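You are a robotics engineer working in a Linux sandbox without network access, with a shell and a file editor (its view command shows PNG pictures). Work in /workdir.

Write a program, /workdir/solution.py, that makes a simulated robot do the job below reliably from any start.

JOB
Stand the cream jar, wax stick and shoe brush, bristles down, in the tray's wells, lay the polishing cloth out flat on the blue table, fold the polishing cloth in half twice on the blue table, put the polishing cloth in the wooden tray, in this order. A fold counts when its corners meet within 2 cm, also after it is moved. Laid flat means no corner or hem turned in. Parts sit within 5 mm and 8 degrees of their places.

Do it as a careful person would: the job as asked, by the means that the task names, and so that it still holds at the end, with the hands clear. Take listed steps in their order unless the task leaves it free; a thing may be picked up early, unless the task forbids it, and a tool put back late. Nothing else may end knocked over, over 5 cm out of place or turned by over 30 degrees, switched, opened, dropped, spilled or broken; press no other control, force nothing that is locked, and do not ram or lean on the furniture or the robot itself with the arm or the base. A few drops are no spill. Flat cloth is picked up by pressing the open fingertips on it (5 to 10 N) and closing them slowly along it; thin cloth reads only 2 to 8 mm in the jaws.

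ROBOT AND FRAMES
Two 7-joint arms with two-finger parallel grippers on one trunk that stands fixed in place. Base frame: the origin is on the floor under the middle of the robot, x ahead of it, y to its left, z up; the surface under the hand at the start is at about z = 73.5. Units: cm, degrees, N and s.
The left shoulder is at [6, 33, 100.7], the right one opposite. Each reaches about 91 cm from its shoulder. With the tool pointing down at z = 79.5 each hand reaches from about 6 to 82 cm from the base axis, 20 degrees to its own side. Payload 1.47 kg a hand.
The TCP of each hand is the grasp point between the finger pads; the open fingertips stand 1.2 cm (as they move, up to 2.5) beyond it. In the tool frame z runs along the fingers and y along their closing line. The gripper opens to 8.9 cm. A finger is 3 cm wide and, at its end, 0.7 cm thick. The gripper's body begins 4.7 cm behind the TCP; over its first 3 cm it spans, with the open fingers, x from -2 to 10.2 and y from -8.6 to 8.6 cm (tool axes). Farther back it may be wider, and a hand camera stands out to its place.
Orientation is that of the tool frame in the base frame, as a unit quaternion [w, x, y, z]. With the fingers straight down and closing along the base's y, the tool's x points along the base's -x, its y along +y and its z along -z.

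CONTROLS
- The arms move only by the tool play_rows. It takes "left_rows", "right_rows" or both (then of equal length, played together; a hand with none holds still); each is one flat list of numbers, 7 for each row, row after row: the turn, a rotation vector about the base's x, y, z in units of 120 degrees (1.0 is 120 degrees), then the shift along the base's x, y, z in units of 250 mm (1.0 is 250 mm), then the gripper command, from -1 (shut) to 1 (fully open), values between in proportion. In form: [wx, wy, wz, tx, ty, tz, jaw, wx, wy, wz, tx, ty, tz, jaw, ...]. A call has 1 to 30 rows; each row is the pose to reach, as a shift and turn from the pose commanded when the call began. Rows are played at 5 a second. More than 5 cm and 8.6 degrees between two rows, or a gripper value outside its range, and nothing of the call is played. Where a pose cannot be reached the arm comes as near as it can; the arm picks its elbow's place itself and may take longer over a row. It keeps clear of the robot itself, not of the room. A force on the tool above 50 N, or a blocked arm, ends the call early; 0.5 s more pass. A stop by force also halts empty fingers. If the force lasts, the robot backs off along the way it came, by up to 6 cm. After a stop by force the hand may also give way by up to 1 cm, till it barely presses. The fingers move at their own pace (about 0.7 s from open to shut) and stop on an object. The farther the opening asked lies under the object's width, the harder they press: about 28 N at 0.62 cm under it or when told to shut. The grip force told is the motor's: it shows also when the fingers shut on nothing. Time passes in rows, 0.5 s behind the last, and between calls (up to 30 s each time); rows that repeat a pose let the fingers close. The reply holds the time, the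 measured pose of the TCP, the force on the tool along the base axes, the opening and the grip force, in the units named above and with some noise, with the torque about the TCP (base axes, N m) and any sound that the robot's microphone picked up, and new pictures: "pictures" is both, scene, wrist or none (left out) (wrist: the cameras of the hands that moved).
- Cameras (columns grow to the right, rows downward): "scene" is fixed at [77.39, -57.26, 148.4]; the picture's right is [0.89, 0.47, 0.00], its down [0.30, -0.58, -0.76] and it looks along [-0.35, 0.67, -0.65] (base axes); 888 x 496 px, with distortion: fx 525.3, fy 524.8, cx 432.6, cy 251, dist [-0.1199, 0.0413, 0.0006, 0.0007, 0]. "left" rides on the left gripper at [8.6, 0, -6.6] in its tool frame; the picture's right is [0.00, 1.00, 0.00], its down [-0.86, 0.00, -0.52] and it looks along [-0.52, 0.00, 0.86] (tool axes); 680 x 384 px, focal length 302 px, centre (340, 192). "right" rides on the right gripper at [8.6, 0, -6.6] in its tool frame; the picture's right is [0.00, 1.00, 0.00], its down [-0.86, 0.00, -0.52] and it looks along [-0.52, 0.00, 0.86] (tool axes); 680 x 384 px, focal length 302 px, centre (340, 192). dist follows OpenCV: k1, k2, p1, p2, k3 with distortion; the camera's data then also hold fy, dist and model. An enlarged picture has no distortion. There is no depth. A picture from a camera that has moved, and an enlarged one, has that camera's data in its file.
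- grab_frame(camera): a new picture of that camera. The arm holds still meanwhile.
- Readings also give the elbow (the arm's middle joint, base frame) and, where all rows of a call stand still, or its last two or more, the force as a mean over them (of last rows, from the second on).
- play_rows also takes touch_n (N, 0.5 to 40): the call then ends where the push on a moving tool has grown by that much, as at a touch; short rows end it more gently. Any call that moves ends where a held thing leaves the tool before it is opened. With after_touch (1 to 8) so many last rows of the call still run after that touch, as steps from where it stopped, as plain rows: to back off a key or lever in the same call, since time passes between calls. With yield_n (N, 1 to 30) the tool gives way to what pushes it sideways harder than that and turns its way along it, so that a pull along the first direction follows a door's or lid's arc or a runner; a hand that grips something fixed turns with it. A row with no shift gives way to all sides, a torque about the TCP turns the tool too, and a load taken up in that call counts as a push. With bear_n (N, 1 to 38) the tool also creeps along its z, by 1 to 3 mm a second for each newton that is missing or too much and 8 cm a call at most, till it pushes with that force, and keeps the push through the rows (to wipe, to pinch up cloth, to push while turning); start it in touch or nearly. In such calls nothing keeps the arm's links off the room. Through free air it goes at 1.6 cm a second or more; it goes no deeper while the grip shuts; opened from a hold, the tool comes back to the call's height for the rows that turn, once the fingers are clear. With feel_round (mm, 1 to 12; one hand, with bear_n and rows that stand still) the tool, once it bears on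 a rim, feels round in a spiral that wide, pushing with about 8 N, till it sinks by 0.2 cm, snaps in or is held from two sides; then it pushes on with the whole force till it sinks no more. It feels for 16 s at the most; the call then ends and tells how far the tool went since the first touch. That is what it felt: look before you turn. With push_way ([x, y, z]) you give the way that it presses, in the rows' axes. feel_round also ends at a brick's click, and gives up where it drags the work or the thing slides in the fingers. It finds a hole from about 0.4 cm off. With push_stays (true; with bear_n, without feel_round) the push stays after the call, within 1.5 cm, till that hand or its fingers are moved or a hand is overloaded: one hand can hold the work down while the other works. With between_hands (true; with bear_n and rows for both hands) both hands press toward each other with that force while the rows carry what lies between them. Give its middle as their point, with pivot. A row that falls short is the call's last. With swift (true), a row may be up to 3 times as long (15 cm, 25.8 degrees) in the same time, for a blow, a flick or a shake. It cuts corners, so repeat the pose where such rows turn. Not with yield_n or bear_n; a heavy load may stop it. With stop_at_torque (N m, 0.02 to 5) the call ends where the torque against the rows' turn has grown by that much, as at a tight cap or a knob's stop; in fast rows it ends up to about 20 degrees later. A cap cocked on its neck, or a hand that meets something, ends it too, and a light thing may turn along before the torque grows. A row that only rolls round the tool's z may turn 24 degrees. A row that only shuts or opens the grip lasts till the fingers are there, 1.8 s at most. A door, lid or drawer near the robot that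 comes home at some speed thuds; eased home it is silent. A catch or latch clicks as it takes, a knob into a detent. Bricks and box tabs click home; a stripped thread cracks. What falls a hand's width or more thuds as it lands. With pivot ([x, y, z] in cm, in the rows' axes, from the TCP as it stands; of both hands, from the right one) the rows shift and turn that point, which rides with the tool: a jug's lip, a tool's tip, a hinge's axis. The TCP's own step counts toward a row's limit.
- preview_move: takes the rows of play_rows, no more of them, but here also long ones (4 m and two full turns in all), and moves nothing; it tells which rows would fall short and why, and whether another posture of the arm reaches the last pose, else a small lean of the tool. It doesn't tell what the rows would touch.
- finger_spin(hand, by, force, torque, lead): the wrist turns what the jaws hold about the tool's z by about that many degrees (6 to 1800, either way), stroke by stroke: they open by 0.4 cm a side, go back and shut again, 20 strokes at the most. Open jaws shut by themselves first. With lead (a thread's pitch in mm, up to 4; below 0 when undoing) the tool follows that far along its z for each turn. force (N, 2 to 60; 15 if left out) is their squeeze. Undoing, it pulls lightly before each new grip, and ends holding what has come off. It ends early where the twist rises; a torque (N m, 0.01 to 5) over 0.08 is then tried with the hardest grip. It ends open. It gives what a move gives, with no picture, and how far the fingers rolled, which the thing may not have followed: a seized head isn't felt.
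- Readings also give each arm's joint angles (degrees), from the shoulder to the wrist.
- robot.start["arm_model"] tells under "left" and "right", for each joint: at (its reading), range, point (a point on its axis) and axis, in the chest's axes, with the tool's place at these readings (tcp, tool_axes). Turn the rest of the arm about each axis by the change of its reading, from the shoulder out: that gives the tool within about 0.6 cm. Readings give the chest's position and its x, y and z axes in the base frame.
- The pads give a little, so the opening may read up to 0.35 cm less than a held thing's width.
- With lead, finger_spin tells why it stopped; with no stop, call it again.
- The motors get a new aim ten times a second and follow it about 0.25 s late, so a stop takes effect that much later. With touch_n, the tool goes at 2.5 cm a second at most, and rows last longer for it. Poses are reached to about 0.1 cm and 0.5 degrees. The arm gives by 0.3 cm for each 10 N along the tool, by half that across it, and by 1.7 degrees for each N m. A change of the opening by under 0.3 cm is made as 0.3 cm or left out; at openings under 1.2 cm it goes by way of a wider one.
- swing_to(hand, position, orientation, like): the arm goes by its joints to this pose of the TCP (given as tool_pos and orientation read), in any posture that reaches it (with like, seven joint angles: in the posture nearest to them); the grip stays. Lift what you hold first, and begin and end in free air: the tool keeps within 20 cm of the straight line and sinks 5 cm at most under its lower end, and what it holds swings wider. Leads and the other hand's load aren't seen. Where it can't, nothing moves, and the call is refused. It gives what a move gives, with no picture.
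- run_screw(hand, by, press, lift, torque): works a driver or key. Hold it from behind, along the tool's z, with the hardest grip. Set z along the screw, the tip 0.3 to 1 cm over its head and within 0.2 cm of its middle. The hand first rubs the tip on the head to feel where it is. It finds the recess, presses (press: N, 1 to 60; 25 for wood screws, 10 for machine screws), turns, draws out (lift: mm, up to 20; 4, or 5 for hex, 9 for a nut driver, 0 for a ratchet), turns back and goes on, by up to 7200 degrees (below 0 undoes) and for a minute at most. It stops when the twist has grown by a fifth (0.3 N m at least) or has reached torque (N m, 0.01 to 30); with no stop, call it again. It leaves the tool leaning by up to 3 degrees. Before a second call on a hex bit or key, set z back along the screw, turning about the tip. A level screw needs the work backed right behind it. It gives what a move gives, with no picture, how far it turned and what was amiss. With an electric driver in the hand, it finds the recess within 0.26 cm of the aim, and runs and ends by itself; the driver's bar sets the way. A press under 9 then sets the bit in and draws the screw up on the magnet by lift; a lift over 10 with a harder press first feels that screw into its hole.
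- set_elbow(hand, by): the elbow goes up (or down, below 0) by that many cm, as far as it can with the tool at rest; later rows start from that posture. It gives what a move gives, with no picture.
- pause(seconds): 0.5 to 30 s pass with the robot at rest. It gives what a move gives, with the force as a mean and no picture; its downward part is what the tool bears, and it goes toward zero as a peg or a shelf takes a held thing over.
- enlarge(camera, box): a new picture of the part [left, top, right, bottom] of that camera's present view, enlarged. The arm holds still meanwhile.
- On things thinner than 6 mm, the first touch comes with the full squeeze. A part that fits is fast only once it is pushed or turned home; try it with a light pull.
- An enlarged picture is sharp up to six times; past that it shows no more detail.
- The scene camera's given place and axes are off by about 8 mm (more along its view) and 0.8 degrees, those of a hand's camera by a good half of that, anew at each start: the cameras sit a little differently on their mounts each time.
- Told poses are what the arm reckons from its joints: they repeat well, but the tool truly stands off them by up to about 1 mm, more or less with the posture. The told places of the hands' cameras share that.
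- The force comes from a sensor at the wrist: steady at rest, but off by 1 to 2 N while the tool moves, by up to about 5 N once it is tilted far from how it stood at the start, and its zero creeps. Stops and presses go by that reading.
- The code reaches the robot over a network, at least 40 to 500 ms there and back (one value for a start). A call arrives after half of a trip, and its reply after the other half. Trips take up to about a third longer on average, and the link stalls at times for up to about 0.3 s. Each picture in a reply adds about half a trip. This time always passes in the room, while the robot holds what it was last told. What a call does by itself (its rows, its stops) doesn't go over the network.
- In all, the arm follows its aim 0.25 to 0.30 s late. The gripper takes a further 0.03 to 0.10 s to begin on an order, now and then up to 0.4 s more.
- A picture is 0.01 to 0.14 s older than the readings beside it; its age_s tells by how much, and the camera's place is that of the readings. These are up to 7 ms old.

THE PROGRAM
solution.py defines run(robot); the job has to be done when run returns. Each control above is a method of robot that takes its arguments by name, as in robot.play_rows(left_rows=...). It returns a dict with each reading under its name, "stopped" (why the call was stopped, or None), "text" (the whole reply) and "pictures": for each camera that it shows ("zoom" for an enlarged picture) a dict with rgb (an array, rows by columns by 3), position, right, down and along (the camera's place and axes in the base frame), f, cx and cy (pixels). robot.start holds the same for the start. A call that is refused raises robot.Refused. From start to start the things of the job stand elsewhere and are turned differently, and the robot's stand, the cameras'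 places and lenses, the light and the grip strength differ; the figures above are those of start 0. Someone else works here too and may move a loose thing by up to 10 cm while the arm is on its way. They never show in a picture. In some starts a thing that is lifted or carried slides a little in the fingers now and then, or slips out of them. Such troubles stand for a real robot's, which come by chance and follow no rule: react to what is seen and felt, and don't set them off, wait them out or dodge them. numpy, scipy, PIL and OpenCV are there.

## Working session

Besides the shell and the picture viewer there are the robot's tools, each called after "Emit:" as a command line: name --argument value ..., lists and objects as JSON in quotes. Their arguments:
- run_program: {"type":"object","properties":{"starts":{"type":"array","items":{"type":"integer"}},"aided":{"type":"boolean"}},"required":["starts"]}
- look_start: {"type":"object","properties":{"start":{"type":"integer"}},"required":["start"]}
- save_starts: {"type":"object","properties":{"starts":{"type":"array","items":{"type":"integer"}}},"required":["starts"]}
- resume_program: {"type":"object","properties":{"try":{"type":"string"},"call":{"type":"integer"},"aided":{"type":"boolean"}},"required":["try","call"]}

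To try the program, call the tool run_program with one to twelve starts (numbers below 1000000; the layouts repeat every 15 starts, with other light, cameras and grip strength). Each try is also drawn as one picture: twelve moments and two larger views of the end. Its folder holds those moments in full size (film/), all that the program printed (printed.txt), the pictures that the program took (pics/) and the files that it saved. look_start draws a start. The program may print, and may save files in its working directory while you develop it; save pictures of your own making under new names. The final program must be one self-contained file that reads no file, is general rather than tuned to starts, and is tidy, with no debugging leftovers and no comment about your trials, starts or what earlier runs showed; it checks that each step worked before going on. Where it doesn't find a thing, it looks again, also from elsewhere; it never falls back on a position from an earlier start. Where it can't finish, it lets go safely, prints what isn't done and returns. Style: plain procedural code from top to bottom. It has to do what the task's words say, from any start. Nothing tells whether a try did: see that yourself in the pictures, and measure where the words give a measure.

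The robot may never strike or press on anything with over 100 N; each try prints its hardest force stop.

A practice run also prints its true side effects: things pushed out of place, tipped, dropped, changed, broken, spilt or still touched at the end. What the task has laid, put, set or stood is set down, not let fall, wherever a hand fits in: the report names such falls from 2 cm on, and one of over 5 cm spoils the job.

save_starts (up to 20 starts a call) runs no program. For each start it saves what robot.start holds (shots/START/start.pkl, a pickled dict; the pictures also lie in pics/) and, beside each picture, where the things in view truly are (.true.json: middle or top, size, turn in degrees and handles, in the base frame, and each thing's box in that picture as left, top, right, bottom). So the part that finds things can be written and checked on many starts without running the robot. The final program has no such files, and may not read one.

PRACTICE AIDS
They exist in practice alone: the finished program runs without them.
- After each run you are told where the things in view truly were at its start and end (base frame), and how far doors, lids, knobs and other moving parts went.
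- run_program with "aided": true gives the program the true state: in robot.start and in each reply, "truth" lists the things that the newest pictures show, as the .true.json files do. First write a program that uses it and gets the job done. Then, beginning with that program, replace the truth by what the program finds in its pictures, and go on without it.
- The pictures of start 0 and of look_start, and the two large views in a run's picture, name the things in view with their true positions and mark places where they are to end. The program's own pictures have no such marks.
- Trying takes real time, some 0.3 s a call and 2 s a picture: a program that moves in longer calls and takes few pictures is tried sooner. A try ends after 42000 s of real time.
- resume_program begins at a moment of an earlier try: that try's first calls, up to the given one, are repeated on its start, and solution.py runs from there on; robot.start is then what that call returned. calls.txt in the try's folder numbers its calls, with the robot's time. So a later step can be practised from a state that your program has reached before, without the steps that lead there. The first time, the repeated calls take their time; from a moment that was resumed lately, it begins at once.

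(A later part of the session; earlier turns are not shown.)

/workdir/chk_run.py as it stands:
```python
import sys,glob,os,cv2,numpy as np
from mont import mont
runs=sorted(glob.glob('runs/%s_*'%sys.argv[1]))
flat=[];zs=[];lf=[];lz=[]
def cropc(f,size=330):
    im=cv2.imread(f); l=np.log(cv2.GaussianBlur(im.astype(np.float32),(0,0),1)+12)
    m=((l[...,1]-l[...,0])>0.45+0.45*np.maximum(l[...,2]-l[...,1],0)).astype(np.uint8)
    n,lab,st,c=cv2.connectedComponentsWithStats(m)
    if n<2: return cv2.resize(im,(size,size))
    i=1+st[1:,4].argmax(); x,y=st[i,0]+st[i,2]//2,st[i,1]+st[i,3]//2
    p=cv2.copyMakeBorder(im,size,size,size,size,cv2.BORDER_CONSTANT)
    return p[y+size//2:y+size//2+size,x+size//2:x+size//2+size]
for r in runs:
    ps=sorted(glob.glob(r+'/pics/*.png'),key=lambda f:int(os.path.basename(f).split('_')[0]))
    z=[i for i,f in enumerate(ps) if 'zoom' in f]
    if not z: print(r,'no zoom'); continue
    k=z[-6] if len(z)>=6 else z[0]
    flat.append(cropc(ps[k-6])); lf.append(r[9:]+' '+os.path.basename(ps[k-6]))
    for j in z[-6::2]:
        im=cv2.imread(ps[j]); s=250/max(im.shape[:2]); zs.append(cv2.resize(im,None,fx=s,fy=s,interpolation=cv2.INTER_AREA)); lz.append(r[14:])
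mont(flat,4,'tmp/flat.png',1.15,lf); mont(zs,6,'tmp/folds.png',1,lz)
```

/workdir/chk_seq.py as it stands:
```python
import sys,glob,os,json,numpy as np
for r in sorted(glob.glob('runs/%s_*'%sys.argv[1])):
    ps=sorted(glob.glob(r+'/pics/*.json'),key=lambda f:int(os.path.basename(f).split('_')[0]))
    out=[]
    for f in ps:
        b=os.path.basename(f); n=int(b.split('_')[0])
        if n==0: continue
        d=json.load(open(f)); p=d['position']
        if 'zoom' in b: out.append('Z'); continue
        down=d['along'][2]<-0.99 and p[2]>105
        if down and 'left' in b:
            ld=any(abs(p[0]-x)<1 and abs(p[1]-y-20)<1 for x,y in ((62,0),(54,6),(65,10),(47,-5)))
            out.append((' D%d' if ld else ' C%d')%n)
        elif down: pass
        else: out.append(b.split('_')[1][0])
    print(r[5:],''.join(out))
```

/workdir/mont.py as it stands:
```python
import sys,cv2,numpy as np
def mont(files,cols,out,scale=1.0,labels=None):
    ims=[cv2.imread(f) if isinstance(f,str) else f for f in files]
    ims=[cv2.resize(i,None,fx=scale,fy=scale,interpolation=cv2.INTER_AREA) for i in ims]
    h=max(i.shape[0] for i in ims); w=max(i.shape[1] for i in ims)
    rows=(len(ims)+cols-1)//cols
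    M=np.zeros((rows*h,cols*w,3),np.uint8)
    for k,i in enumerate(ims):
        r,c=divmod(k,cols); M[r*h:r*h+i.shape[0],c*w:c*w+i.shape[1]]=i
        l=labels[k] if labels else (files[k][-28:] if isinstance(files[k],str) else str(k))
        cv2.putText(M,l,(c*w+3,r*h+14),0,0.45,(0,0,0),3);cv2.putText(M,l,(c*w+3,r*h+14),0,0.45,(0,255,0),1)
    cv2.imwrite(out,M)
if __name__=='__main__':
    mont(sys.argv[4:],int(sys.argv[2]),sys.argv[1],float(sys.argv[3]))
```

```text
truly, at the end (base frame, cm): shoe brush middle [61.8, 24.7, 75.8], turned -90.0 degrees; cream jar middle [61.8, 16.9, 76.1], turned -137.0 degrees; wax stick middle [61.8, 12.2, 77.0], turned 92.0 degrees; polishing cloth middle [49.0, 20.4, 74.5], its own corners [[41.9, 27.5, 74.3], [41.9, 27.0, 74.2], [42.5, 27.7, 74.7], [41.5, 27.2, 74.4]], 26% lying open; blue table top [59.0, 0.5, 73.5], turned 0.0 degrees; wooden tray top [48.5, 20.0, 74.1], turned -90.0 degrees; small punch middle [35.4, 40.0, 76.5], turned -90.0 degrees; small punch middle [39.8, 40.0, 76.5], turned -90.0 degrees; medium punch middle [37.6, 44.0, 76.5], turned -90.0 degrees; medium punch middle [33.2, 44.0, 76.5], turned -90.0 degrees; small punch middle [44.2, 40.0, 76.5], turned -90.0 degrees; large punch middle [42.0, 44.0, 76.5], turned -90.0 degrees; medium punch middle [46.4, 44.0, 76.5], turned -90.0 degrees; medium punch middle [48.6, 40.0, 76.5], turned -90.0 degrees; small punch middle [50.8, 44.0, 76.5], turned -90.0 degrees; punch rack middle [42.0, 42.0, 74.6], turned -90.0 degrees
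truly, parts that move: ninth strap end turns from 0 (shut) to 125 (open) degrees: 125 at the start, 125 to 125 on the way, 125 at the end; first strap end turns from 0 (shut) to 125 (open) degrees: 125 at the start, 125 to 125 on the way, 125 at the end; second strap end turns from 0 (shut) to 125 (open) degrees: 125 at the start, 125 to 125 on the way, 125 at the end; eighth strap end turns from 0 (shut) to 125 (open) degrees: 125 at the start, 125 to 125 on the way, 125 at the end; third strap end turns from 0 (shut) to 125 (open) degrees: 125 at the start, 125 to 125 on the way, 125 at the end; fourth strap end turns from 0 (shut) to 125 (open) degrees: 125 at the start, 125 to 125 on the way, 125 at the end; fifth strap end turns from 0 (shut) to 125 (open) degrees: 125 at the start, 125 to 125 on the way, 125 at the end; seventh strap end turns from 0 (shut) to 125 (open) degrees: 125 at the start, 125 to 125 on the way, 125 at the end

start 121: the program ran to its end; ended at 517 s after 262 calls; force stops 0; side effects: none; picture: runs/097_start121/film.png
truly, at the start (base frame, cm): shoe brush middle [75.9, 37.6, 75.2], turned 32.0 degrees; cream jar middle [76.0, 16.3, 75.5], turned 49.0 degrees; wax stick middle [66.1, -6.2, 76.4], turned -87.0 degrees; polishing cloth middle [73.0, -2.6, 75.9], its own corners [[70.3, 7.6, 73.6], [71.5, -3.2, 73.6], [82.5, -8.7, 75.2], [67.8, -1.5, 73.6]], 18% lying open; blue table top [59.0, 5.5, 73.5], turned 0.0 degrees; wooden tray top [48.5, 25.0, 74.1], turned -90.0 degrees; guide plate middle [29.0, 64.5, 75.3], turned -90.0 degrees; top plate middle [37.2, 64.5, 75.8], turned -90.0 degrees; rib rest middle [29.0, 64.5, 74.1], turned -90.0 degrees; medium punch middle [33.2, 49.0, 76.5], turned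 -90.0 degrees; medium punch middle [37.6, 49.0, 76.5], turned -90.0 degrees; large punch middle [42.0, 49.0, 76.5], turned -90.0 degrees; small punch middle [35.4, 45.0, 76.5], turned -90.0 degrees; die base middle [46.5, 64.5, 78.6], turned -90.0 degrees; small punch middle [39.8, 45.0, 76.5], turned -90.0 degrees; medium punch middle [46.4, 49.0, 76.5], turned -90.0 degrees
truly, at the end (base frame, cm): shoe brush middle [61.7, 29.9, 75.8], turned -90.0 degrees; cream jar middle [61.7, 21.9, 76.1], turned 19.0 degrees; wax stick middle [61.8, 17.2, 77.0], turned 153.0 degrees; polishing cloth middle [48.9, 25.3, 74.5], its own corners [[41.9, 31.7, 74.8], [42.1, 32.0, 74.2], [41.6, 32.4, 74.4], [41.6, 32.0, 74.6]], 27% lying open; blue table top [59.0, 5.5, 73.5], turned 0.0 degrees; wooden tray top [48.5, 25.0, 74.1], turned -90.0 degrees; small punch middle [35.4, 45.0, 76.5], turned -90.0 degrees; small punch middle [39.8, 45.0, 76.5], turned -90.0 degrees; medium punch middle [37.6, 49.0, 76.5], turned -90.0 degrees; small punch middle [44.2, 45.0, 76.5], turned -90.0 degrees; medium punch middle [33.2, 49.0, 76.5], turned -90.0 degrees; large punch middle [42.0, 49.0, 76.5], turned -90.0 degrees; medium punch middle [46.4, 49.0, 76.5], turned -90.0 degrees; medium punch middle [48.6, 45.0, 76.5], turned -90.0 degrees; punch rack middle [42.0, 47.0, 74.6], turned -90.0 degrees; small punch middle [50.8, 49.0, 76.5], turned -90.0 degrees
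truly, parts that move: ninth strap end turns from 0 (shut) to 125 (open) degrees: 125 at the start, 125 to 125 on the way, 125 at the end; first strap end turns from 0 (shut) to 125 (open) degrees: 125 at the start, 125 to 125 on the way, 125 at the end; eighth strap end turns from 0 (shut) to 125 (open) degrees: 125 at the start, 125 to 125 on the way, 125 at the end; second strap end turns from 0 (shut) to 125 (open) degrees: 125 at the start, 125 to 125 on the way, 125 at the end; third strap end turns from 0 (shut) to 125 (open) degrees: 125 at the start, 125 to 125 on the way, 125 at the end; seventh strap end turns from 0 (shut) to 125 (open) degrees: 125 at the start, 125 to 125 on the way, 125 at the end; sixth strap end turns from 0 (shut) to 125 (open) degrees: 125 at the start, 125 to 125 on the way, 125 at the end; fourth strap end turns from 0 (shut) to 125 (open) degrees: 125 at the start, 125 to 125 on the way, 125 at the end

start 122: the program ran to its end; ended at 973 s after 493 calls; force stops 0; side effects: none; picture: runs/097_start122/film.png
truly, at the start (base frame, cm): shoe brush middle [65.9, 1.7, 75.2], turned 147.0 degrees; cream jar middle [70.6, 29.3, 75.5], turned 35.0 degrees; wax stick middle [69.6, 22.3, 76.4], turned -26.0 degrees; polishing cloth middle [81.1, -12.8, 75.2], its own corners [[78.6, -1.9, 73.6], [81.9, -11.7, 73.6], [87.3, -21.4, 68.1], [73.6, -14.4, 73.6]], 19% lying open; blue table top [59.0, 0.5, 73.5], turned 0.0 degrees; wooden tray top [48.5, 20.0, 74.1], turned -90.0 degrees; top plate middle [37.2, 59.5, 75.8], turned -90.0 degrees; guide plate middle [29.0, 59.5, 75.3], turned -90.0 degrees; rib rest middle [29.0, 59.5, 74.1], turned -90.0 degrees; medium punch middle [33.2, 44.0, 76.5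], turned -90.0 degrees; die base middle [46.5, 59.5, 78.6], turned -90.0 degrees; medium punch middle [37.6, 44.0, 76.5], turned -90.0 degrees; large punch middle [42.0, 44.0, 76.5], turned -90.0 degrees; small punch middle [35.4, 40.0, 76.5], turned -90.0 degrees; medium punch middle [46.4, 44.0, 76.5], turned -90.0 degrees; small punch middle [39.8, 40.0, 76.5], turned -90.0 degrees
truly, at the end (base frame, cm): shoe brush middle [61.8, 24.7, 75.8], turned 89.0 degrees; cream jar middle [61.7, 17.0, 76.1], turned 46.0 degrees; wax stick middle [61.7, 12.1, 77.0], turned -114.0 degrees; polishing cloth middle [49.0, 20.3, 74.6], its own corners [[42.2, 26.9, 75.0], [42.3, 27.4, 74.4], [41.8, 27.5, 74.5], [42.0, 27.4, 74.7]], 26% lying open; blue table top [59.0, 0.5, 73.5], turned 0.0 degrees; wooden tray top [48.5, 20.0, 74.1], turned -90.0 degrees; small punch middle [35.4, 40.0, 76.5], turned -90.0 degrees; small punch middle [39.8, 40.0, 76.5], turned -90.0 degrees; medium punch middle [37.6, 44.0, 76.5], turned -90.0 degrees; medium punch middle [33.2, 44.0, 76.5], turned -90.0 degrees; small punch middle [44.2, 40.0, 76.5], turned -90.0 degrees; large punch middle [42.0, 44.0, 76.5], turned -90.0 degrees; medium punch middle [46.4, 44.0, 76.5], turned -90.0 degrees; medium punch middle [48.6, 40.0, 76.5], turned -90.0 degrees; small punch middle [50.8, 44.0, 76.5], turned -90.0 degrees; punch rack middle [42.0, 42.0, 74.6], turned -90.0 degrees
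truly, parts that move: ninth strap end turns from 0 (shut) to 125 (open) degrees: 125 at the start, 125 to 125 on the way, 125 at the end; first strap end turns from 0 (shut) to 125 (open) degrees: 125 at the start, 125 to 125 on the way, 125 at the end; second strap end turns from 0 (shut) to 125 (open) degrees: 125 at the start, 125 to 125 on the way, 125 at the end; eighth strap end turns from 0 (shut) to 125 (open) degrees: 125 at the start, 125 to 125 on the way, 125 at the end; third strap end turns from 0 (shut) to 125 (open) degrees: 125 at the start, 125 to 125 on the way, 125 at the end; fifth strap end turns from 0 (shut) to 125 (open) degrees: 125 at the start, 125 to 125 on the way, 125 at the end; seventh strap end turns from 0 (shut) to 125 (open) degrees: 125 at the start, 125 to 125 on the way, 125 at the end; sixth strap end turns from 0 (shut) to 125 (open) degrees: 125 at the start, 125 to 125 on the way, 125 at the end

start 123: the program ran to its end; ended at 738 s after 364 calls; force stops 0; side effects: none; picture: runs/097_start123/film.png
truly, at the start (base frame, cm): shoe brush middle [75.7, -3.3, 75.2], turned -40.0 degrees; cream jar middle [71.9, -20.2, 75.5], turned 167.0 degrees; wax stick middle [52.4, -11.0, 76.4], turned 103.0 degrees; polishing cloth middle [67.2, -18.1, 75.4], its own corners [[65.7, -7.0, 73.6], [68.6, -16.3, 73.6], [76.6, -29.5, 74.0], [58.5, -17.2, 73.7]], 29% lying open; blue table top [59.0, -9.5, 73.5], turned 0.0 degrees; wooden tray top [48.5, 10.0, 74.1], turned -90.0 degrees; wooden tray middle [52.0, 10.0, 74.8], turned -90.0 degrees; small punch middle [44.2, 30.0, 76.5], turned -90.0 degrees; small punch middle [39.8, 30.0, 76.5], turned -90.0 degrees; medium punch middle [48.6, 30.0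, 76.5], turned -90.0 degrees; small punch middle [35.4, 30.0, 76.5], turned -90.0 degrees; medium punch middle [46.4, 34.0, 76.5], turned -90.0 degrees; small punch middle [50.8, 34.0, 76.5], turned -90.0 degrees; large punch middle [42.0, 34.0, 76.5], turned -90.0 degrees; medium punch middle [37.6, 34.0, 76.5], turned -90.0 degrees; punch rack middle [42.0, 32.0, 74.6], turned -90.0 degrees
truly, at the end (base frame, cm): shoe brush middle [61.8, 14.8, 75.8], turned -90.0 degrees; cream jar middle [61.8, 7.1, 76.1], turned -103.0 degrees; wax stick middle [61.8, 2.2, 77.0], turned 14.0 degrees; polishing cloth middle [49.1, 10.6, 74.5], its own corners [[42.2, 17.5, 74.3], [42.3, 17.6, 74.7], [41.8, 17.3, 74.6], [42.1, 17.7, 74.5]], 26% lying open; blue table top [59.0, -9.5, 73.5], turned 0.0 degrees; wooden tray top [48.5, 10.0, 74.1], turned -90.0 degrees; medium punch middle [37.6, 34.0, 76.5], turned -90.0 degrees; medium punch middle [33.2, 34.0, 76.5], turned -90.0 degrees; large punch middle [42.0, 34.0, 76.5], turned -90.0 degrees; small punch middle [35.4, 30.0, 76.5], turned -90.0 degrees; small punch middle [39.8, 30.0, 76.5], turned -90.0 degrees; medium punch middle [46.4, 34.0, 76.5], turned -90.0 degrees; top plate middle [37.2, 49.5, 75.8], turned -90.0 degrees; small punch middle [44.2, 30.0, 76.5], turned -90.0 degrees; guide plate middle [29.0, 49.5, 75.3], turned -90.0 degrees; small punch middle [50.8, 34.0, 76.5], turned -90.0 degrees
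truly, parts that move: ninth strap end turns from 0 (shut) to 125 (open) degrees: 125 at the start, 125 to 125 on the way, 125 at the end; first strap end turns from 0 (shut) to 125 (open) degrees: 125 at the start, 125 to 125 on the way, 125 at the end; second strap end turns from 0 (shut) to 125 (open) degrees: 125 at the start, 125 to 125 on the way, 125 at the end; third strap end turns from 0 (shut) to 125 (open) degrees: 125 at the start, 125 to 125 on the way, 125 at the end; fourth strap end turns from 0 (shut) to 125 (open) degrees: 125 at the start, 125 to 125 on the way, 125 at the end; fifth strap end turns from 0 (shut) to 125 (open) degrees: 125 at the start, 125 to 125 on the way, 125 at the end; sixth strap end turns from 0 (shut) to 125 (open) degrees: 125 at the start, 125 to 125 on the way, 125 at the end; eighth strap end turns from 0 (shut) to 125 (open) degrees: 125 at the start, 125 to 125 on the way, 125 at the end

start 124: the program ran to its end; ended at 608 s after 283 calls; force stops 0; side effects: none; picture: runs/097_start124/film.png
truly, at the start (base frame, cm): shoe brush middle [74.9, 19.0, 75.2], turned 50.0 degrees; cream jar middle [66.7, 6.1, 75.5], turned 164.0 degrees; wax stick middle [69.4, 30.2, 76.4], turned -64.0 degrees; polishing cloth middle [76.6, -6.1, 75.2], its own corners [[73.5, 3.8, 73.6], [76.9, -4.7, 73.6], [86.9, -15.0, 73.4], [70.6, -2.5, 73.8]], 20% lying open; blue table top [59.0, 5.5, 73.5], turned 0.0 degrees; wooden tray top [48.5, 25.0, 74.1], turned -90.0 degrees; ninth strap end middle [58.6, -33.8, 82.3], turned to 125.0 degrees (shut 0.0, open 125.0); wooden tray middle [52.0, 25.0, 74.8], turned -90.0 degrees; small punch middle [39.8, 45.0, 76.5], turned -90.0 degrees; small punch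 middle [44.2, 45.0, 76.5], turned -90.0 degrees; small punch middle [35.4, 45.0, 76.5], turned -90.0 degrees; eighth strap end middle [58.6, -40.2, 82.3], turned to 125.0 degrees (shut 0.0, open 125.0); medium punch middle [48.6, 45.0, 76.5], turned -90.0 degrees; moulded upper middle [61.2, -37.1, 78.1], turned 0.0 degrees; seventh strap end middle [62.9, -40.6, 82.2], turned to 125.0 degrees (shut 0.0, open 125.0); fourth strap end middle [68.9, -36.2, 82.2], turned to 125.0 degrees (shut 0.0, open 125.0)
truly, at the end (base frame, cm): shoe brush middle [61.8, 29.8, 75.8], turned 89.0 degrees; cream jar middle [61.8, 21.8, 76.1], turned 75.0 degrees; wax stick middle [61.8, 17.1, 77.0], turned -154.0 degrees; polishing cloth middle [49.1, 25.3, 74.5], its own corners [[42.2, 32.3, 75.2], [42.0, 32.1, 74.2], [41.8, 32.3, 74.4], [42.2, 32.2, 75.1]], 25% lying open; blue table top [59.0, 5.5, 73.5], turned 0.0 degrees; wooden tray top [48.5, 25.0, 74.1], turned -90.0 degrees; small punch middle [35.4, 45.0, 76.5], turned -90.0 degrees; small punch middle [39.8, 45.0, 76.5], turned -90.0 degrees; medium punch middle [37.6, 49.0, 76.5], turned -90.0 degrees; small punch middle [44.2, 45.0, 76.5], turned -90.0 degrees; medium punch middle [33.2, 49.0, 76.5], turned -90.0 degrees; large punch middle [42.0, 49.0, 76.5], turned -90.0 degrees; medium punch middle [46.4, 49.0, 76.5], turned -90.0 degrees; medium punch middle [48.6, 45.0, 76.5], turned -90.0 degrees; punch rack middle [42.0, 47.0, 74.6], turned -90.0 degrees; small punch middle [50.8, 49.0, 76.5], turned -90.0 degrees
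truly, parts that move: ninth strap end turns from 0 (shut) to 125 (open) degrees: 125 at the start, 125 to 125 on the way, 125 at the end; eighth strap end turns from 0 (shut) to 125 (open) degrees: 125 at the start, 125 to 125 on the way, 125 at the end; seventh strap end turns from 0 (shut) to 125 (open) degrees: 125 at the start, 125 to 125 on the way, 125 at the end; fourth strap end turns from 0 (shut) to 125 (open) degrees: 125 at the start, 125 to 125 on the way, 125 at the end; sixth strap end turns from 0 (shut) to 125 (open) degrees: 125 at the start, 125 to 125 on the way, 125 at the end; fifth strap end turns from 0 (shut) to 125 (open) degrees: 125 at the start, 125 to 125 on the way, 125 at the end; first strap end turns from 0 (shut) to 125 (open) degrees: 125 at the start, 125 to 125 on the way, 125 at the end; second strap end turns from 0 (shut) to 125 (open) degrees: 125 at the start, 125 to 125 on the way, 125 at the end

start 125: the program ran to its end; ended at 589 s after 280 calls; force stops 0; side effects: none; picture: runs/097_start125/film.png
truly, at the start (base frame, cm): shoe brush middle [73.2, 22.4, 75.2], turned 158.0 degrees; cream jar middle [67.4, 2.7, 75.5], turned -8.0 degrees; wax stick middle [73.4, 12.5, 76.4], turned -149.0 degrees; polishing cloth middle [78.1, -8.3, 75.5], its own corners [[72.6, 1.1, 73.6], [76.4, -8.7, 73.6], [87.0, -17.2, 69.8], [72.0, -7.4, 73.6]], 24% lying open; blue table top [59.0, 0.5, 73.5], turned 0.0 degrees; wooden tray top [48.5, 20.0, 74.1], turned -90.0 degrees; ninth strap end middle [58.6, -38.8, 82.3], turned to 125.0 degrees (shut 0.0, open 125.0); top plate middle [37.2, 59.5, 75.8], turned -90.0 degrees; guide plate middle [29.0, 59.5, 75.3], turned -90.0 degrees; medium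 punch middle [33.2, 44.0, 76.5], turned -90.0 degrees; medium punch middle [37.6, 44.0, 76.5], turned -90.0 degrees; die base middle [46.5, 59.5, 78.6], turned -90.0 degrees; large punch middle [42.0, 44.0, 76.5], turned -90.0 degrees; small punch middle [35.4, 40.0, 76.5], turned -90.0 degrees; medium punch middle [46.4, 44.0, 76.5], turned -90.0 degrees; eighth strap end middle [58.6, -45.2, 82.3], turned to 125.0 degrees (shut 0.0, open 125.0)
truly, at the end (base frame, cm): shoe brush middle [61.8, 24.7, 75.8], turned 90.0 degrees; cream jar middle [61.8, 16.9, 76.1], turned -98.0 degrees; wax stick middle [61.7, 12.2, 77.0], turned 121.0 degrees; polishing cloth middle [49.1, 20.3, 74.5], its own corners [[42.2, 27.3, 74.7], [41.9, 27.2, 74.5], [42.0, 27.5, 74.4], [42.1, 27.3, 74.2]], 26% lying open; blue table top [59.0, 0.5, 73.5], turned 0.0 degrees; wooden tray top [48.5, 20.0, 74.1], turned -90.0 degrees; small punch middle [35.4, 40.0, 76.5], turned -90.0 degrees; small punch middle [39.8, 40.0, 76.5], turned -90.0 degrees; medium punch middle [37.6, 44.0, 76.5], turned -90.0 degrees; medium punch middle [33.2, 44.0, 76.5], turned -90.0 degrees; small punch middle [44.2, 40.0, 76.5], turned -90.0 degrees; large punch middle [42.0, 44.0, 76.5], turned -90.0 degrees; medium punch middle [46.4, 44.0, 76.5], turned -90.0 degrees; medium punch middle [48.6, 40.0, 76.5], turned -90.0 degrees; small punch middle [50.8, 44.0, 76.5], turned -90.0 degrees; punch rack middle [42.0, 42.0, 74.6], turned -90.0 degrees
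truly, parts that move: ninth strap end turns from 0 (shut) to 125 (open) degrees: 125 at the start, 125 to 125 on the way, 125 at the end; eighth strap end turns from 0 (shut) to 125 (open) degrees: 125 at the start, 125 to 125 on the way, 125 at the end; fifth strap end turns from 0 (shut) to 125 (open) degrees: 125 at the start, 125 to 125 on the way, 125 at the end; seventh strap end turns from 0 (shut) to 125 (open) degrees: 125 at the start, 125 to 125 on the way, 125 at the end; sixth strap end turns from 0 (shut) to 125 (open) degrees: 125 at the start, 125 to 125 on the way, 125 at the end; first strap end turns from 0 (shut) to 125 (open) degrees: 125 at the start, 125 to 125 on the way, 125 at the end; second strap end turns from 0 (shut) to 125 (open) degrees: 125 at the start, 125 to 125 on the way, 125 at the end; third strap end turns from 0 (shut) to 125 (open) degrees: 125 at the start, 125 to 125 on the way, 125 at the end

start 126: the program ran to its end; ended at 539 s after 273 calls; force stops 0; side effects: none; picture: runs/097_start126/film.png
truly, at the start (base frame, cm): shoe brush middle [70.6, 18.2, 75.2], turned 96.0 degrees; cream jar middle [77.8, 26.6, 75.5], turned 10.0 degrees; wax stick middle [66.6, -8.1, 76.5], turned -152.0 degrees; polishing cloth middle [70.0, -10.6, 75.5], its own corners [[71.4, 2.1, 73.6], [71.2, -10.1, 73.6], [77.7, -22.3, 73.6], [61.8, -7.9, 73.6]], 32% lying open; blue table top [59.0, 0.5, 73.5], turned 0.0 degrees; wooden tray top [48.5, 20.0, 74.1], turned -90.0 degrees; top plate middle [37.2, 59.5, 75.8], turned -90.0 degrees; guide plate middle [29.0, 59.5, 75.3], turned -90.0 degrees; medium punch middle [33.2, 44.0, 76.5], turned -90.0 degrees; medium punch middle [37.6, 44.0, 76.5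], turned -90.0 degrees; die base middle [46.5, 59.5, 78.6], turned -90.0 degrees; large punch middle [42.0, 44.0, 76.5], turned -90.0 degrees; ninth strap end middle [58.6, -38.8, 82.3], turned to 125.0 degrees (shut 0.0, open 125.0); small punch middle [35.4, 40.0, 76.5], turned -90.0 degrees; medium punch middle [46.4, 44.0, 76.5], turned -90.0 degrees; small punch middle [39.8, 40.0, 76.5], turned -90.0 degrees
truly, at the end (base frame, cm): shoe brush middle [61.7, 24.6, 75.8], turned 90.0 degrees; cream jar middle [61.8, 17.0, 76.1], turned -19.0 degrees; wax stick middle [61.8, 12.2, 77.0], turned 148.0 degrees; polishing cloth middle [48.8, 20.0, 74.6], its own corners [[42.3, 27.5, 75.1], [42.1, 27.3, 75.0], [41.9, 26.7, 74.3], [42.3, 27.0, 75.6]], 25% lying open; blue table top [59.0, 0.5, 73.5], turned 0.0 degrees; wooden tray top [48.5, 20.0, 74.1], turned -90.0 degrees; small punch middle [35.4, 40.0, 76.5], turned -90.0 degrees; small punch middle [39.8, 40.0, 76.5], turned -90.0 degrees; medium punch middle [37.6, 44.0, 76.5], turned -90.0 degrees; medium punch middle [33.2, 44.0, 76.5], turned -90.0 degrees; small punch middle [44.2, 40.0, 76.5], turned -90.0 degrees; large punch middle [42.0, 44.0, 76.5], turned -90.0 degrees; medium punch middle [46.4, 44.0, 76.5], turned -90.0 degrees; medium punch middle [48.6, 40.0, 76.5], turned -90.0 degrees; punch rack middle [42.0, 42.0, 74.6], turned -90.0 degrees; small punch middle [50.8, 44.0, 76.5], turned -90.0 degrees
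truly, parts that move: ninth strap end turns from 0 (shut) to 125 (open) degrees: 125 at the start, 125 to 125 on the way, 125 at the end; first strap end turns from 0 (shut) to 125 (open) degrees: 125 at the start, 125 to 125 on the way, 125 at the end; eighth strap end turns from 0 (shut) to 125 (open) degrees: 125 at the start, 125 to 125 on the way, 125 at the end; third strap end turns from 0 (shut) to 125 (open) degrees: 125 at the start, 125 to 125 on the way, 125 at the end; seventh strap end turns from 0 (shut) to 125 (open) degrees: 125 at the start, 125 to 125 on the way, 125 at the end; sixth strap end turns from 0 (shut) to 125 (open) degrees: 125 at the start, 125 to 125 on the way, 125 at the end; second strap end turns from 0 (shut) to 125 (open) degrees: 125 at the start, 125 to 125 on the way, 125 at the end; fourth strap end turns from 0 (shut) to 125 (open) degrees: 125 at the start, 125 to 125 on the way, 125 at the end

start 127: the program ran to its end; ended at 637 s after 334 calls; force stops 0; side effects: none; picture: runs/097_start127/film.png
truly, at the start (base frame, cm): shoe brush middle [73.6, 15.7, 75.2], turned 111.0 degrees; cream jar middle [70.8, 6.2, 75.5], turned 71.0 degrees; wax stick middle [68.9, 25.0, 76.4], turned 7.0 degrees; polishing cloth middle [68.4, -8.8, 75.2], its own corners [[69.4, 3.1, 74.0], [70.0, -6.5, 73.6], [77.3, -18.2, 74.8], [60.7, -5.8, 73.6]], 27% lying open; blue table top [59.0, 0.5, 73.5], turned 0.0 degrees; wooden tray top [48.5, 20.0, 74.1], turned -90.0 degrees; top plate middle [37.2, 59.5, 75.8], turned -90.0 degrees; guide plate middle [29.0, 59.5, 75.3], turned -90.0 degrees; medium punch middle [33.2, 44.0, 76.5], turned -90.0 degrees; medium punch middle [37.6, 44.0, 76.5],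 turned -90.0 degrees; die base middle [46.5, 59.5, 78.6], turned -90.0 degrees; large punch middle [42.0, 44.0, 76.5], turned -90.0 degrees; small punch middle [35.4, 40.0, 76.5], turned -90.0 degrees; medium punch middle [46.4, 44.0, 76.5], turned -90.0 degrees; small punch middle [39.8, 40.0, 76.5], turned -90.0 degrees; small punch middle [44.2, 40.0, 76.5], turned -90.0 degrees
truly, at the end (base frame, cm): shoe brush middle [61.8, 24.7, 75.8], turned 90.0 degrees; cream jar middle [61.8, 16.9, 76.1], turned -19.0 degrees; wax stick middle [61.9, 12.3, 77.0], turned -83.0 degrees; polishing cloth middle [48.9, 20.4, 74.5], its own corners [[42.2, 27.1, 74.8], [41.5, 27.1, 74.7], [41.4, 27.2, 74.5], [41.8, 27.1, 74.2]], 26% lying open; blue table top [59.0, 0.5, 73.5], turned 0.0 degrees; wooden tray top [48.5, 20.0, 74.1], turned -90.0 degrees; small punch middle [35.4, 40.0, 76.5], turned -90.0 degrees; small punch middle [39.8, 40.0, 76.5], turned -90.0 degrees; medium punch middle [37.6, 44.0, 76.5], turned -90.0 degrees; medium punch middle [33.2, 44.0, 76.5], turned -90.0 degrees; small punch middle [44.2, 40.0, 76.5], turned -90.0 degrees; large punch middle [42.0, 44.0, 76.5], turned -90.0 degrees; medium punch middle [46.4, 44.0, 76.5], turned -90.0 degrees; medium punch middle [48.6, 40.0, 76.5], turned -90.0 degrees; small punch middle [50.8, 44.0, 76.5], turned -90.0 degrees; punch rack middle [42.0, 42.0, 74.6], turned -90.0 degrees
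truly, parts that move: ninth strap end turns from 0 (shut) to 125 (open) degrees: 125 at the start, 125 to 125 on the way, 125 at the end; first strap end turns from 0 (shut) to 125 (open) degrees: 125 at the start, 125 to 125 on the way, 125 at the end; second strap end turns from 0 (shut) to 125 (open) degrees: 125 at the start, 125 to 125 on the way, 125 at the end; eighth strap end turns from 0 (shut) to 125 (open) degrees: 125 at the start, 125 to 125 on the way, 125 at the end; third strap end turns from 0 (shut) to 125 (open) degrees: 125 at the start, 125 to 125 on the way, 125 at the end; fourth strap end turns from 0 (shut) to 125 (open) degrees: 125 at the start, 125 to 125 on the way, 125 at the end; fifth strap end turns from 0 (shut) to 125 (open) degrees: 125 at the start, 125 to 125 on the way, 125 at the end; seventh strap end turns from 0 (shut) to 125 (open) degrees: 125 at the start, 125 to 125 on the way, 125 at the end

start 128: the program ran to its end; ended at 638 s after 312 calls; force stops 0; side effects: none; picture: runs/097_start128/film.png
truly, at the start (base frame, cm): shoe brush middle [74.1, 33.0, 75.2], turned 0.0 degrees; cream jar middle [76.7, 25.4, 75.5], turned 70.0 degrees; wax stick middle [67.9, -3.2, 76.4], turned -76.0 degrees; polishing cloth middle [75.5, -14.8, 75.8], its own corners [[79.1, -4.2, 73.8], [73.7, -15.1, 73.6], [82.7, -23.8, 74.2], [74.1, -9.1, 75.7]], 17% lying open; blue table top [59.0, 0.5, 73.5], turned 0.0 degrees; wooden tray top [48.5, 20.0, 74.1], turned -90.0 degrees; top plate middle [37.2, 59.5, 75.8], turned -90.0 degrees; guide plate middle [29.0, 59.5, 75.3], turned -90.0 degrees; medium punch middle [33.2, 44.0, 76.5], turned -90.0 degrees; medium punch middle [37.6, 44.0, 76.5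], turned -90.0 degrees; die base middle [46.5, 59.5, 78.6], turned -90.0 degrees; large punch middle [42.0, 44.0, 76.5], turned -90.0 degrees; small punch middle [35.4, 40.0, 76.5], turned -90.0 degrees; medium punch middle [46.4, 44.0, 76.5], turned -90.0 degrees; small punch middle [39.8, 40.0, 76.5], turned -90.0 degrees; small punch middle [44.2, 40.0, 76.5], turned -90.0 degrees
truly, at the end (base frame, cm): shoe brush middle [61.8, 24.8, 75.8], turned 90.0 degrees; cream jar middle [61.8, 16.9, 76.1], turned 55.0 degrees; wax stick middle [61.8, 12.2, 77.0], turned -166.0 degrees; polishing cloth middle [48.9, 20.2, 74.6], its own corners [[42.3, 27.2, 74.4], [41.8, 27.3, 74.5], [41.8, 27.3, 74.7], [42.3, 27.2, 74.2]], 25% lying open; blue table top [59.0, 0.5, 73.5], turned 0.0 degrees; wooden tray top [48.5, 20.0, 74.1], turned -90.0 degrees; small punch middle [35.4, 40.0, 76.5], turned -90.0 degrees; small punch middle [39.8, 40.0, 76.5], turned -90.0 degrees; medium punch middle [37.6, 44.0, 76.5], turned -90.0 degrees; medium punch middle [33.2, 44.0, 76.5], turned -90.0 degrees; small punch middle [44.2, 40.0, 76.5], turned -90.0 degrees; large punch middle [42.0, 44.0, 76.5], turned -90.0 degrees; medium punch middle [46.4, 44.0, 76.5], turned -90.0 degrees; medium punch middle [48.6, 40.0, 76.5], turned -90.0 degrees; small punch middle [50.8, 44.0, 76.5], turned -90.0 degrees; punch rack middle [42.0, 42.0, 74.6], turned -90.0 degrees
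truly, parts that move: ninth strap end turns from 0 (shut) to 125 (open) degrees: 125 at the start, 125 to 125 on the way, 125 at the end; first strap end turns from 0 (shut) to 125 (open) degrees: 125 at the start, 125 to 125 on the way, 125 at the end; second strap end turns from 0 (shut) to 125 (open) degrees: 125 at the start, 125 to 125 on the way, 125 at the end; eighth strap end turns from 0 (shut) to 125 (open) degrees: 125 at the start, 125 to 125 on the way, 125 at the end; third strap end turns from 0 (shut) to 125 (open) degrees: 125 at the start, 125 to 125 on the way, 125 at the end; fourth strap end turns from 0 (shut) to 125 (open) degrees: 125 at the start, 125 to 125 on the way, 125 at the end; fifth strap end turns from 0 (shut) to 125 (open) degrees: 125 at the start, 125 to 125 on the way, 125 at the end; seventh strap end turns from 0 (shut) to 125 (open) degrees: 125 at the start, 125 to 125 on the way, 125 at the end
```

```bash
cd /workdir && for d in runs/097_start*; do echo "$d: $(wc -c < $d/printed.txt)"; cat $d/printed.txt; done; python3 chk_seq.py 097; python3 chk_run.py 097
```

```text
runs/097_start117: 0
runs/097_start118: 0
runs/097_start119: 0
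runs/097_start120: 0
runs/097_start121: 0
runs/097_start122: 0
runs/097_start123: 0
runs/097_start124: 0
runs/097_start125: 0
runs/097_start126: 0
runs/097_start127: 0
runs/097_start128: 0
097_start117  D4rllrr D29lllll D53lllll D78lllll C103r C123r C143l C166l C188l C202l C223l C245l C263 C265ZZr C278lrlrlr C306 C308ZZr C323lrr C337lrr C352lrlrlr C379 C383 C385ZZ
097_start118  D4rllrr D29lllll D54lllll D89lllll C112l C136l C157l C180l C200 C202ZZr C215lrr C230lrlrlr C258 C260ZZr C276lrr C290lrlrlr C317 C322 C324ZZ
097_start119  D4rllrr D34lllll D59lllll D83lllll C107l C131l C154l C176l C198l C221l C240 C242ZZr C255lrlrlr C282 C284ZZr C298lrr C312lrlrlr C340 C344 C346ZZ
097_start120  D4rllrr D29lllll D54lllll D81lll D99lllll C121r C141l C164l C187r C201l C223l C241 C243ZZr C257lrlrlr C285 C287ZZr C302r C313lrr C326lrlrlr C354 C358 C360ZZ
097_start121  D5rllrr D30lllll D55lllll D81lllll C106r C128l C150l C172l C191 C193ZZr C208lrlrlr C236 C238ZZr C252lrr C266lrlrlr C294 C299 C301ZZ
097_start122  D4rllrr D29lll D48lllll D72lllll D95lllll C118r C139l C162l C185l C208l C230l C254l C275l C303l C325l C345r C359l C379l C400l C420l C437 C439ZZr C453lrlrlr C480 C482ZZr C497lrr C510lrlrlr C537 C541 C543ZZ
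097_start123  D5rllrr D30r D45rrrrr D70lllll D93lllll C115l C139l C162l C184l C207l C228l C242l C263l C284l C301 C303ZZr C317lrlrlr C346 C348ZZr C363lrr C376lrlrlr C403 C407 C409ZZ
097_start124  D5rllrr D30lllll D55lllll D80lllll C104l C129l C153l C174l C196l C215 C217ZZr C230lrlrlr C258 C260ZZr C275lrr C289lrlrlr C316 C321 C323ZZ
097_start125  D4rllrr D29lllll D54lllll D81llll D101lllll C124l C147l C169l C192l C212 C214ZZr C227lrlrlr C255 C257ZZr C272lrr C286lrlrlr C314 C318 C320ZZ
097_start126  D5rllrr D30lllll D54r D68lllll D92lllll C114l C138l C160l C182l C201 C203ZZr C216lrlrlr C244 C246ZZr C261lrr C275lrlrlr C303 C307 C309ZZ
097_start127  D4rllrr D29lllll D54lllll D86lllll C109l C133l C162l C185l C208l C229l C251l C269 C271ZZr C284lrlrlr C311 C313ZZr C328lrr C342lrlrlr C369 C374 C376ZZ
097_start128  D4rllrr D29lllll D54lllll D79ll D100lllll C122r C142r C162l C184l C206l C228l C248 C250ZZr C263lrlrlr C289 C291ZZr C306lrr C321lrlrlr C349 C353 C355ZZ
```

View /workdir/tmp/flat.png

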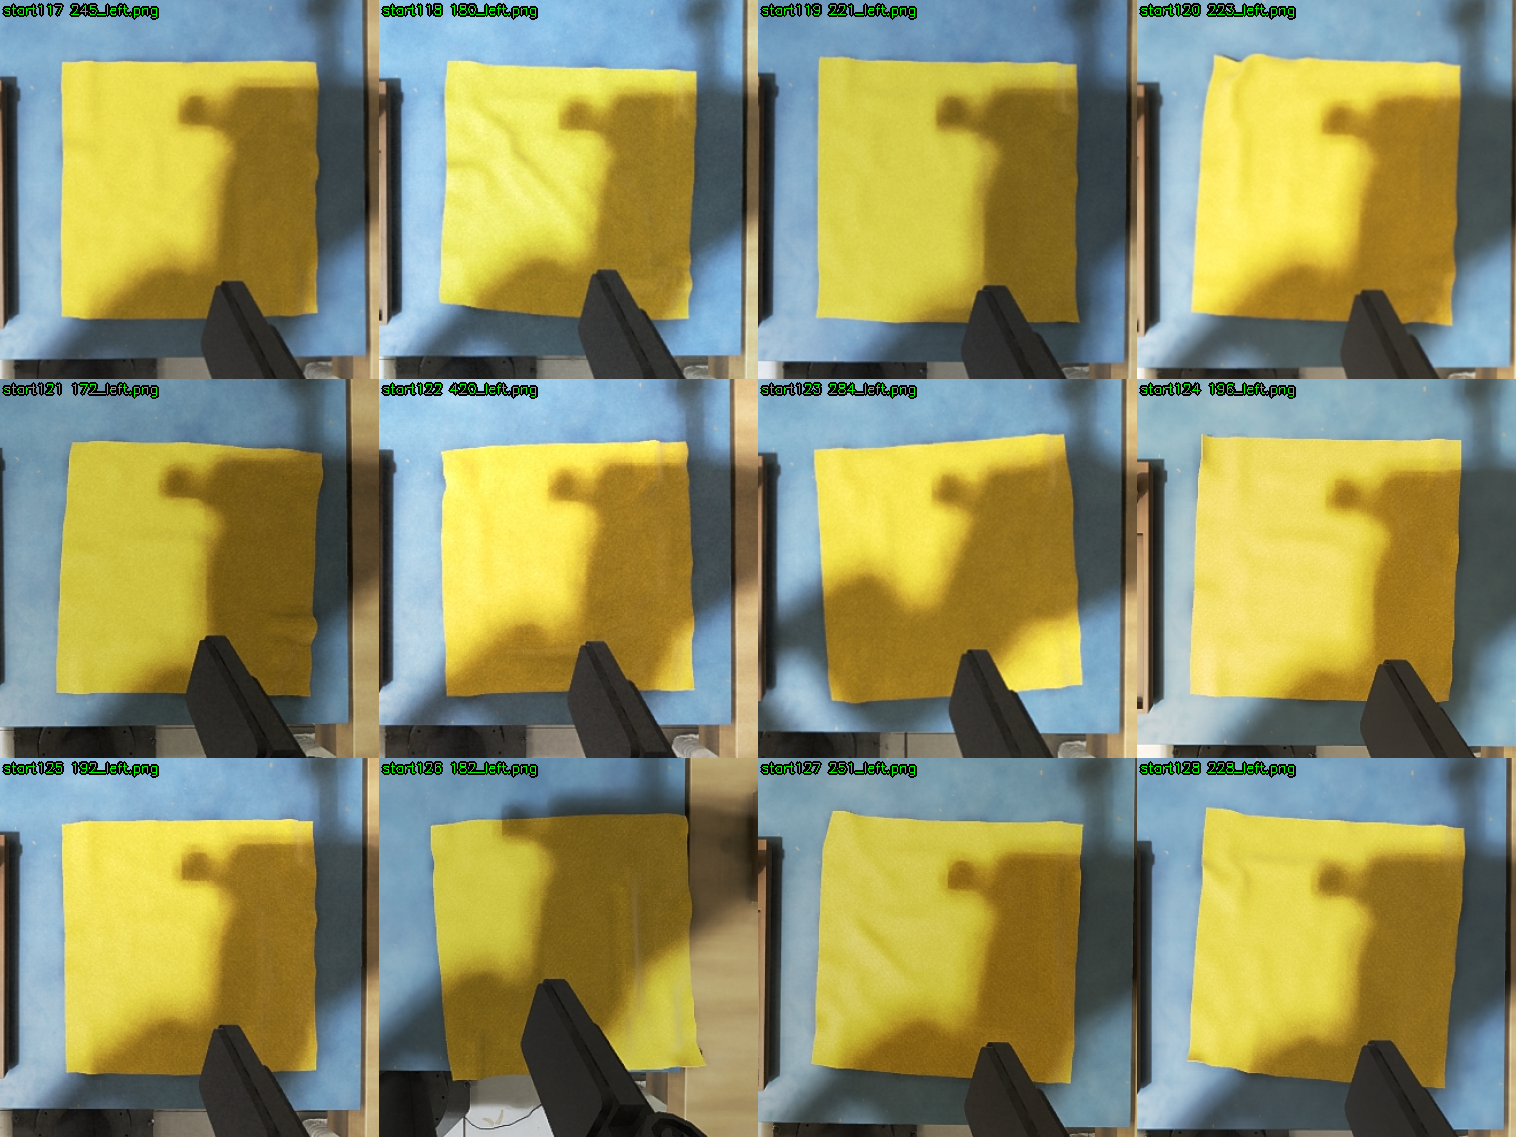

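View /workdir/tmp/folds.png

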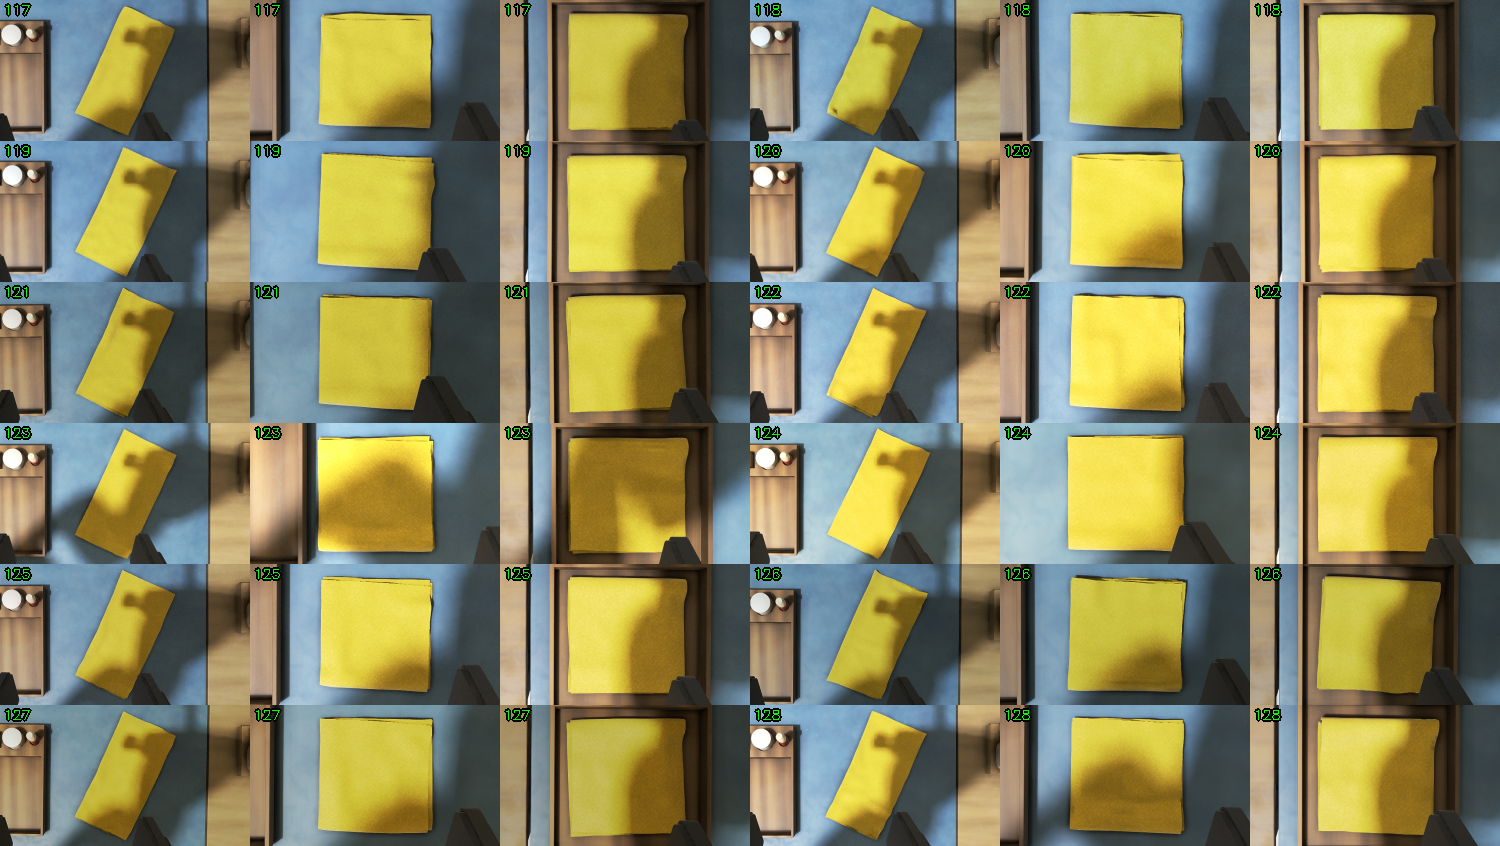

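```bash
cd /workdir && grep -n "def " solution.py | sed -n 1,400p | awk -F'def ' '{printf "%s%s; ", $1, $2}' | sed 's/([^;]*;/;/g' | fold -w 200; echo; ls runs/097_start120 runs/097_start120/pics | head -30
```

```text
38:unit; 43:length; 47:way; 51:angle_of; 55:nearest_turn; 59:at_height; 64:about; 68:rectangle; 72:circle; 76:lathe; 80:tool_axes; 85:heading_and_lean; 92:pose; 96:shifted; 100:tip_length; 105:outward
; 109:spare_reach; 120:reaching; 131:finger_points; 137:body_points; 143:in_base; 147:hand_points; 151:intrusions; 160:kept_clear; 170:tcp; 174:axes_now; 179:pose_now; 184:opening; 188:force; 192:jaw_
command; 196:play; 203:spaced; 216:rows_to; 224:reachable; 234:move; 252:unwind; 266:go; 270:set_jaws; 278:touch_down; 283:parked; 287:raised; 293:park; 299:approach; 305:travel; 312:take_picture; 318
:prepare; 329:camera_of; 336:project; 342:on_level; 350:sample; 357:hull_mask; 364:finger_mask; 379:view_pose; 386:hues; 392:measure_cast; 402:colours; 419:find_edges; 442:outline; 452:tray_rims; 459:
on_tray; 466:map_points; 471:search_tray; 500:fit_tray; 507:    misfit; 524:calibrate_camera; 536:measure_table; 547:edge_near; 561:rounded_block; 580:placed; 584:middle_of; 588:tilt_of; 592:tipped; 5
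98:silhouette; 609:appearance; 621:agreement; 636:fit_thing; 641:    moved; 645:    misfit; 662:fit_resting; 669:over_tray; 674:over_bay; 678:over_table; 683:ground; 688:red_spots; 695:standing_guesse
s; 723:fallen_guesses; 737:rolled_as_seen; 746:ended_as_seen; 753:in_view; 760:likelihood; 767:search_thing; 784:look_down; 794:free_spot; 803:lane; 810:feel_table; 818:survey; 845:refresh_tray; 858:g
ap_to; 869:clearance; 876:in_cloth; 890:well_frame; 894:hold_of; 899:frame_of; 903:pose_for; 909:squared; 920:is_tipped; 924:girth; 929:is_plain; 934:grasp_pose; 947:strain; 955:best_turn; 966:table_p
ose; 976:plan_grasp; 1006:look_closely; 1020:close_in; 1053:grip_thing; 1069:holds; 1074:carry; 1089:lower_into; 1101:put_in_well; 1119:put_on_table; 1125:let_go; 1130:stands_in_well; 1136:stand_in_we
ll; 1169:tray_mask; 1174:cloth_outline; 1198:cross; 1202:area; 1206:straight_run; 1215:outline_corners; 1235:box_of; 1241:square_of; 1252:is_flat; 1261:stuck_corner; 1270:close_up; 1279:top_view; 1291
:shows_inner_edge; 1300:shows_ridge; 1309:shows_stray_layer; 1321:look_at_cloth; 1332:see_cloth; 1343:has_moved; 1353:pinch_pose; 1360:pinch_options; 1381:rub; 1392:hover_over; 1396:hover; 1402:come_d
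own; 1409:pinch; 1418:pinch_rim; 1432:room_to_open; 1441:release; 1449:draw_cloth_away; 1456:    depth; 1459:    crowding; 1479:tip_pose; 1498:along_lane; 1504:side_by_side; 1512:lifted_off; 1521:hang
_and_lay; 1536:put_cloth_down; 1547:pinch_places; 1563:runs_to; 1570:pinch_choices; 1602:can_lay; 1611:lay_anew; 1628:wipe_corner; 1651:spread_cloth; 1691:midlines; 1696:near_and_far; 1703:is_folded; 
1713:is_neat; 1719:laying_paths; 1727:facing; 1732:carry_cloth; 1740:draw_off; 1753:creases; 1766:first_fold; 1792:edge_place; 1797:slide_to_edge; 1818:look_at_end; 1834:bring_to_edge; 1848:edge_pose;
 1854:roll_jaws; 1864:edge_tilt; 1870:leaves_layer; 1878:take_at_edge; 1900:take_end; 1914:end_paths; 1919:far_end; 1931:second_fold; 1948:into_bay; 1952:stow; 1974:begin; 1979:fold_twice; 1991:put_in
_tray; 1998:do_steps; 2019:set_down_what_is_held; 2026:run; 
runs/097_start120:
calls.txt
film
film.png
pics
printed.txt
solution.py

runs/097_start120/pics:
000_left.json
000_left.png
000_right.json
000_right.png
000_scene.json
000_scene.png
004_left.json
004_left.png
005_right.json
005_right.png
012_right.json
012_right.png
016_left.json
016_left.png
019_left.json
019_left.png
023_right.json
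023_right.png
025_right.json
025_right.png
029_left.json
```

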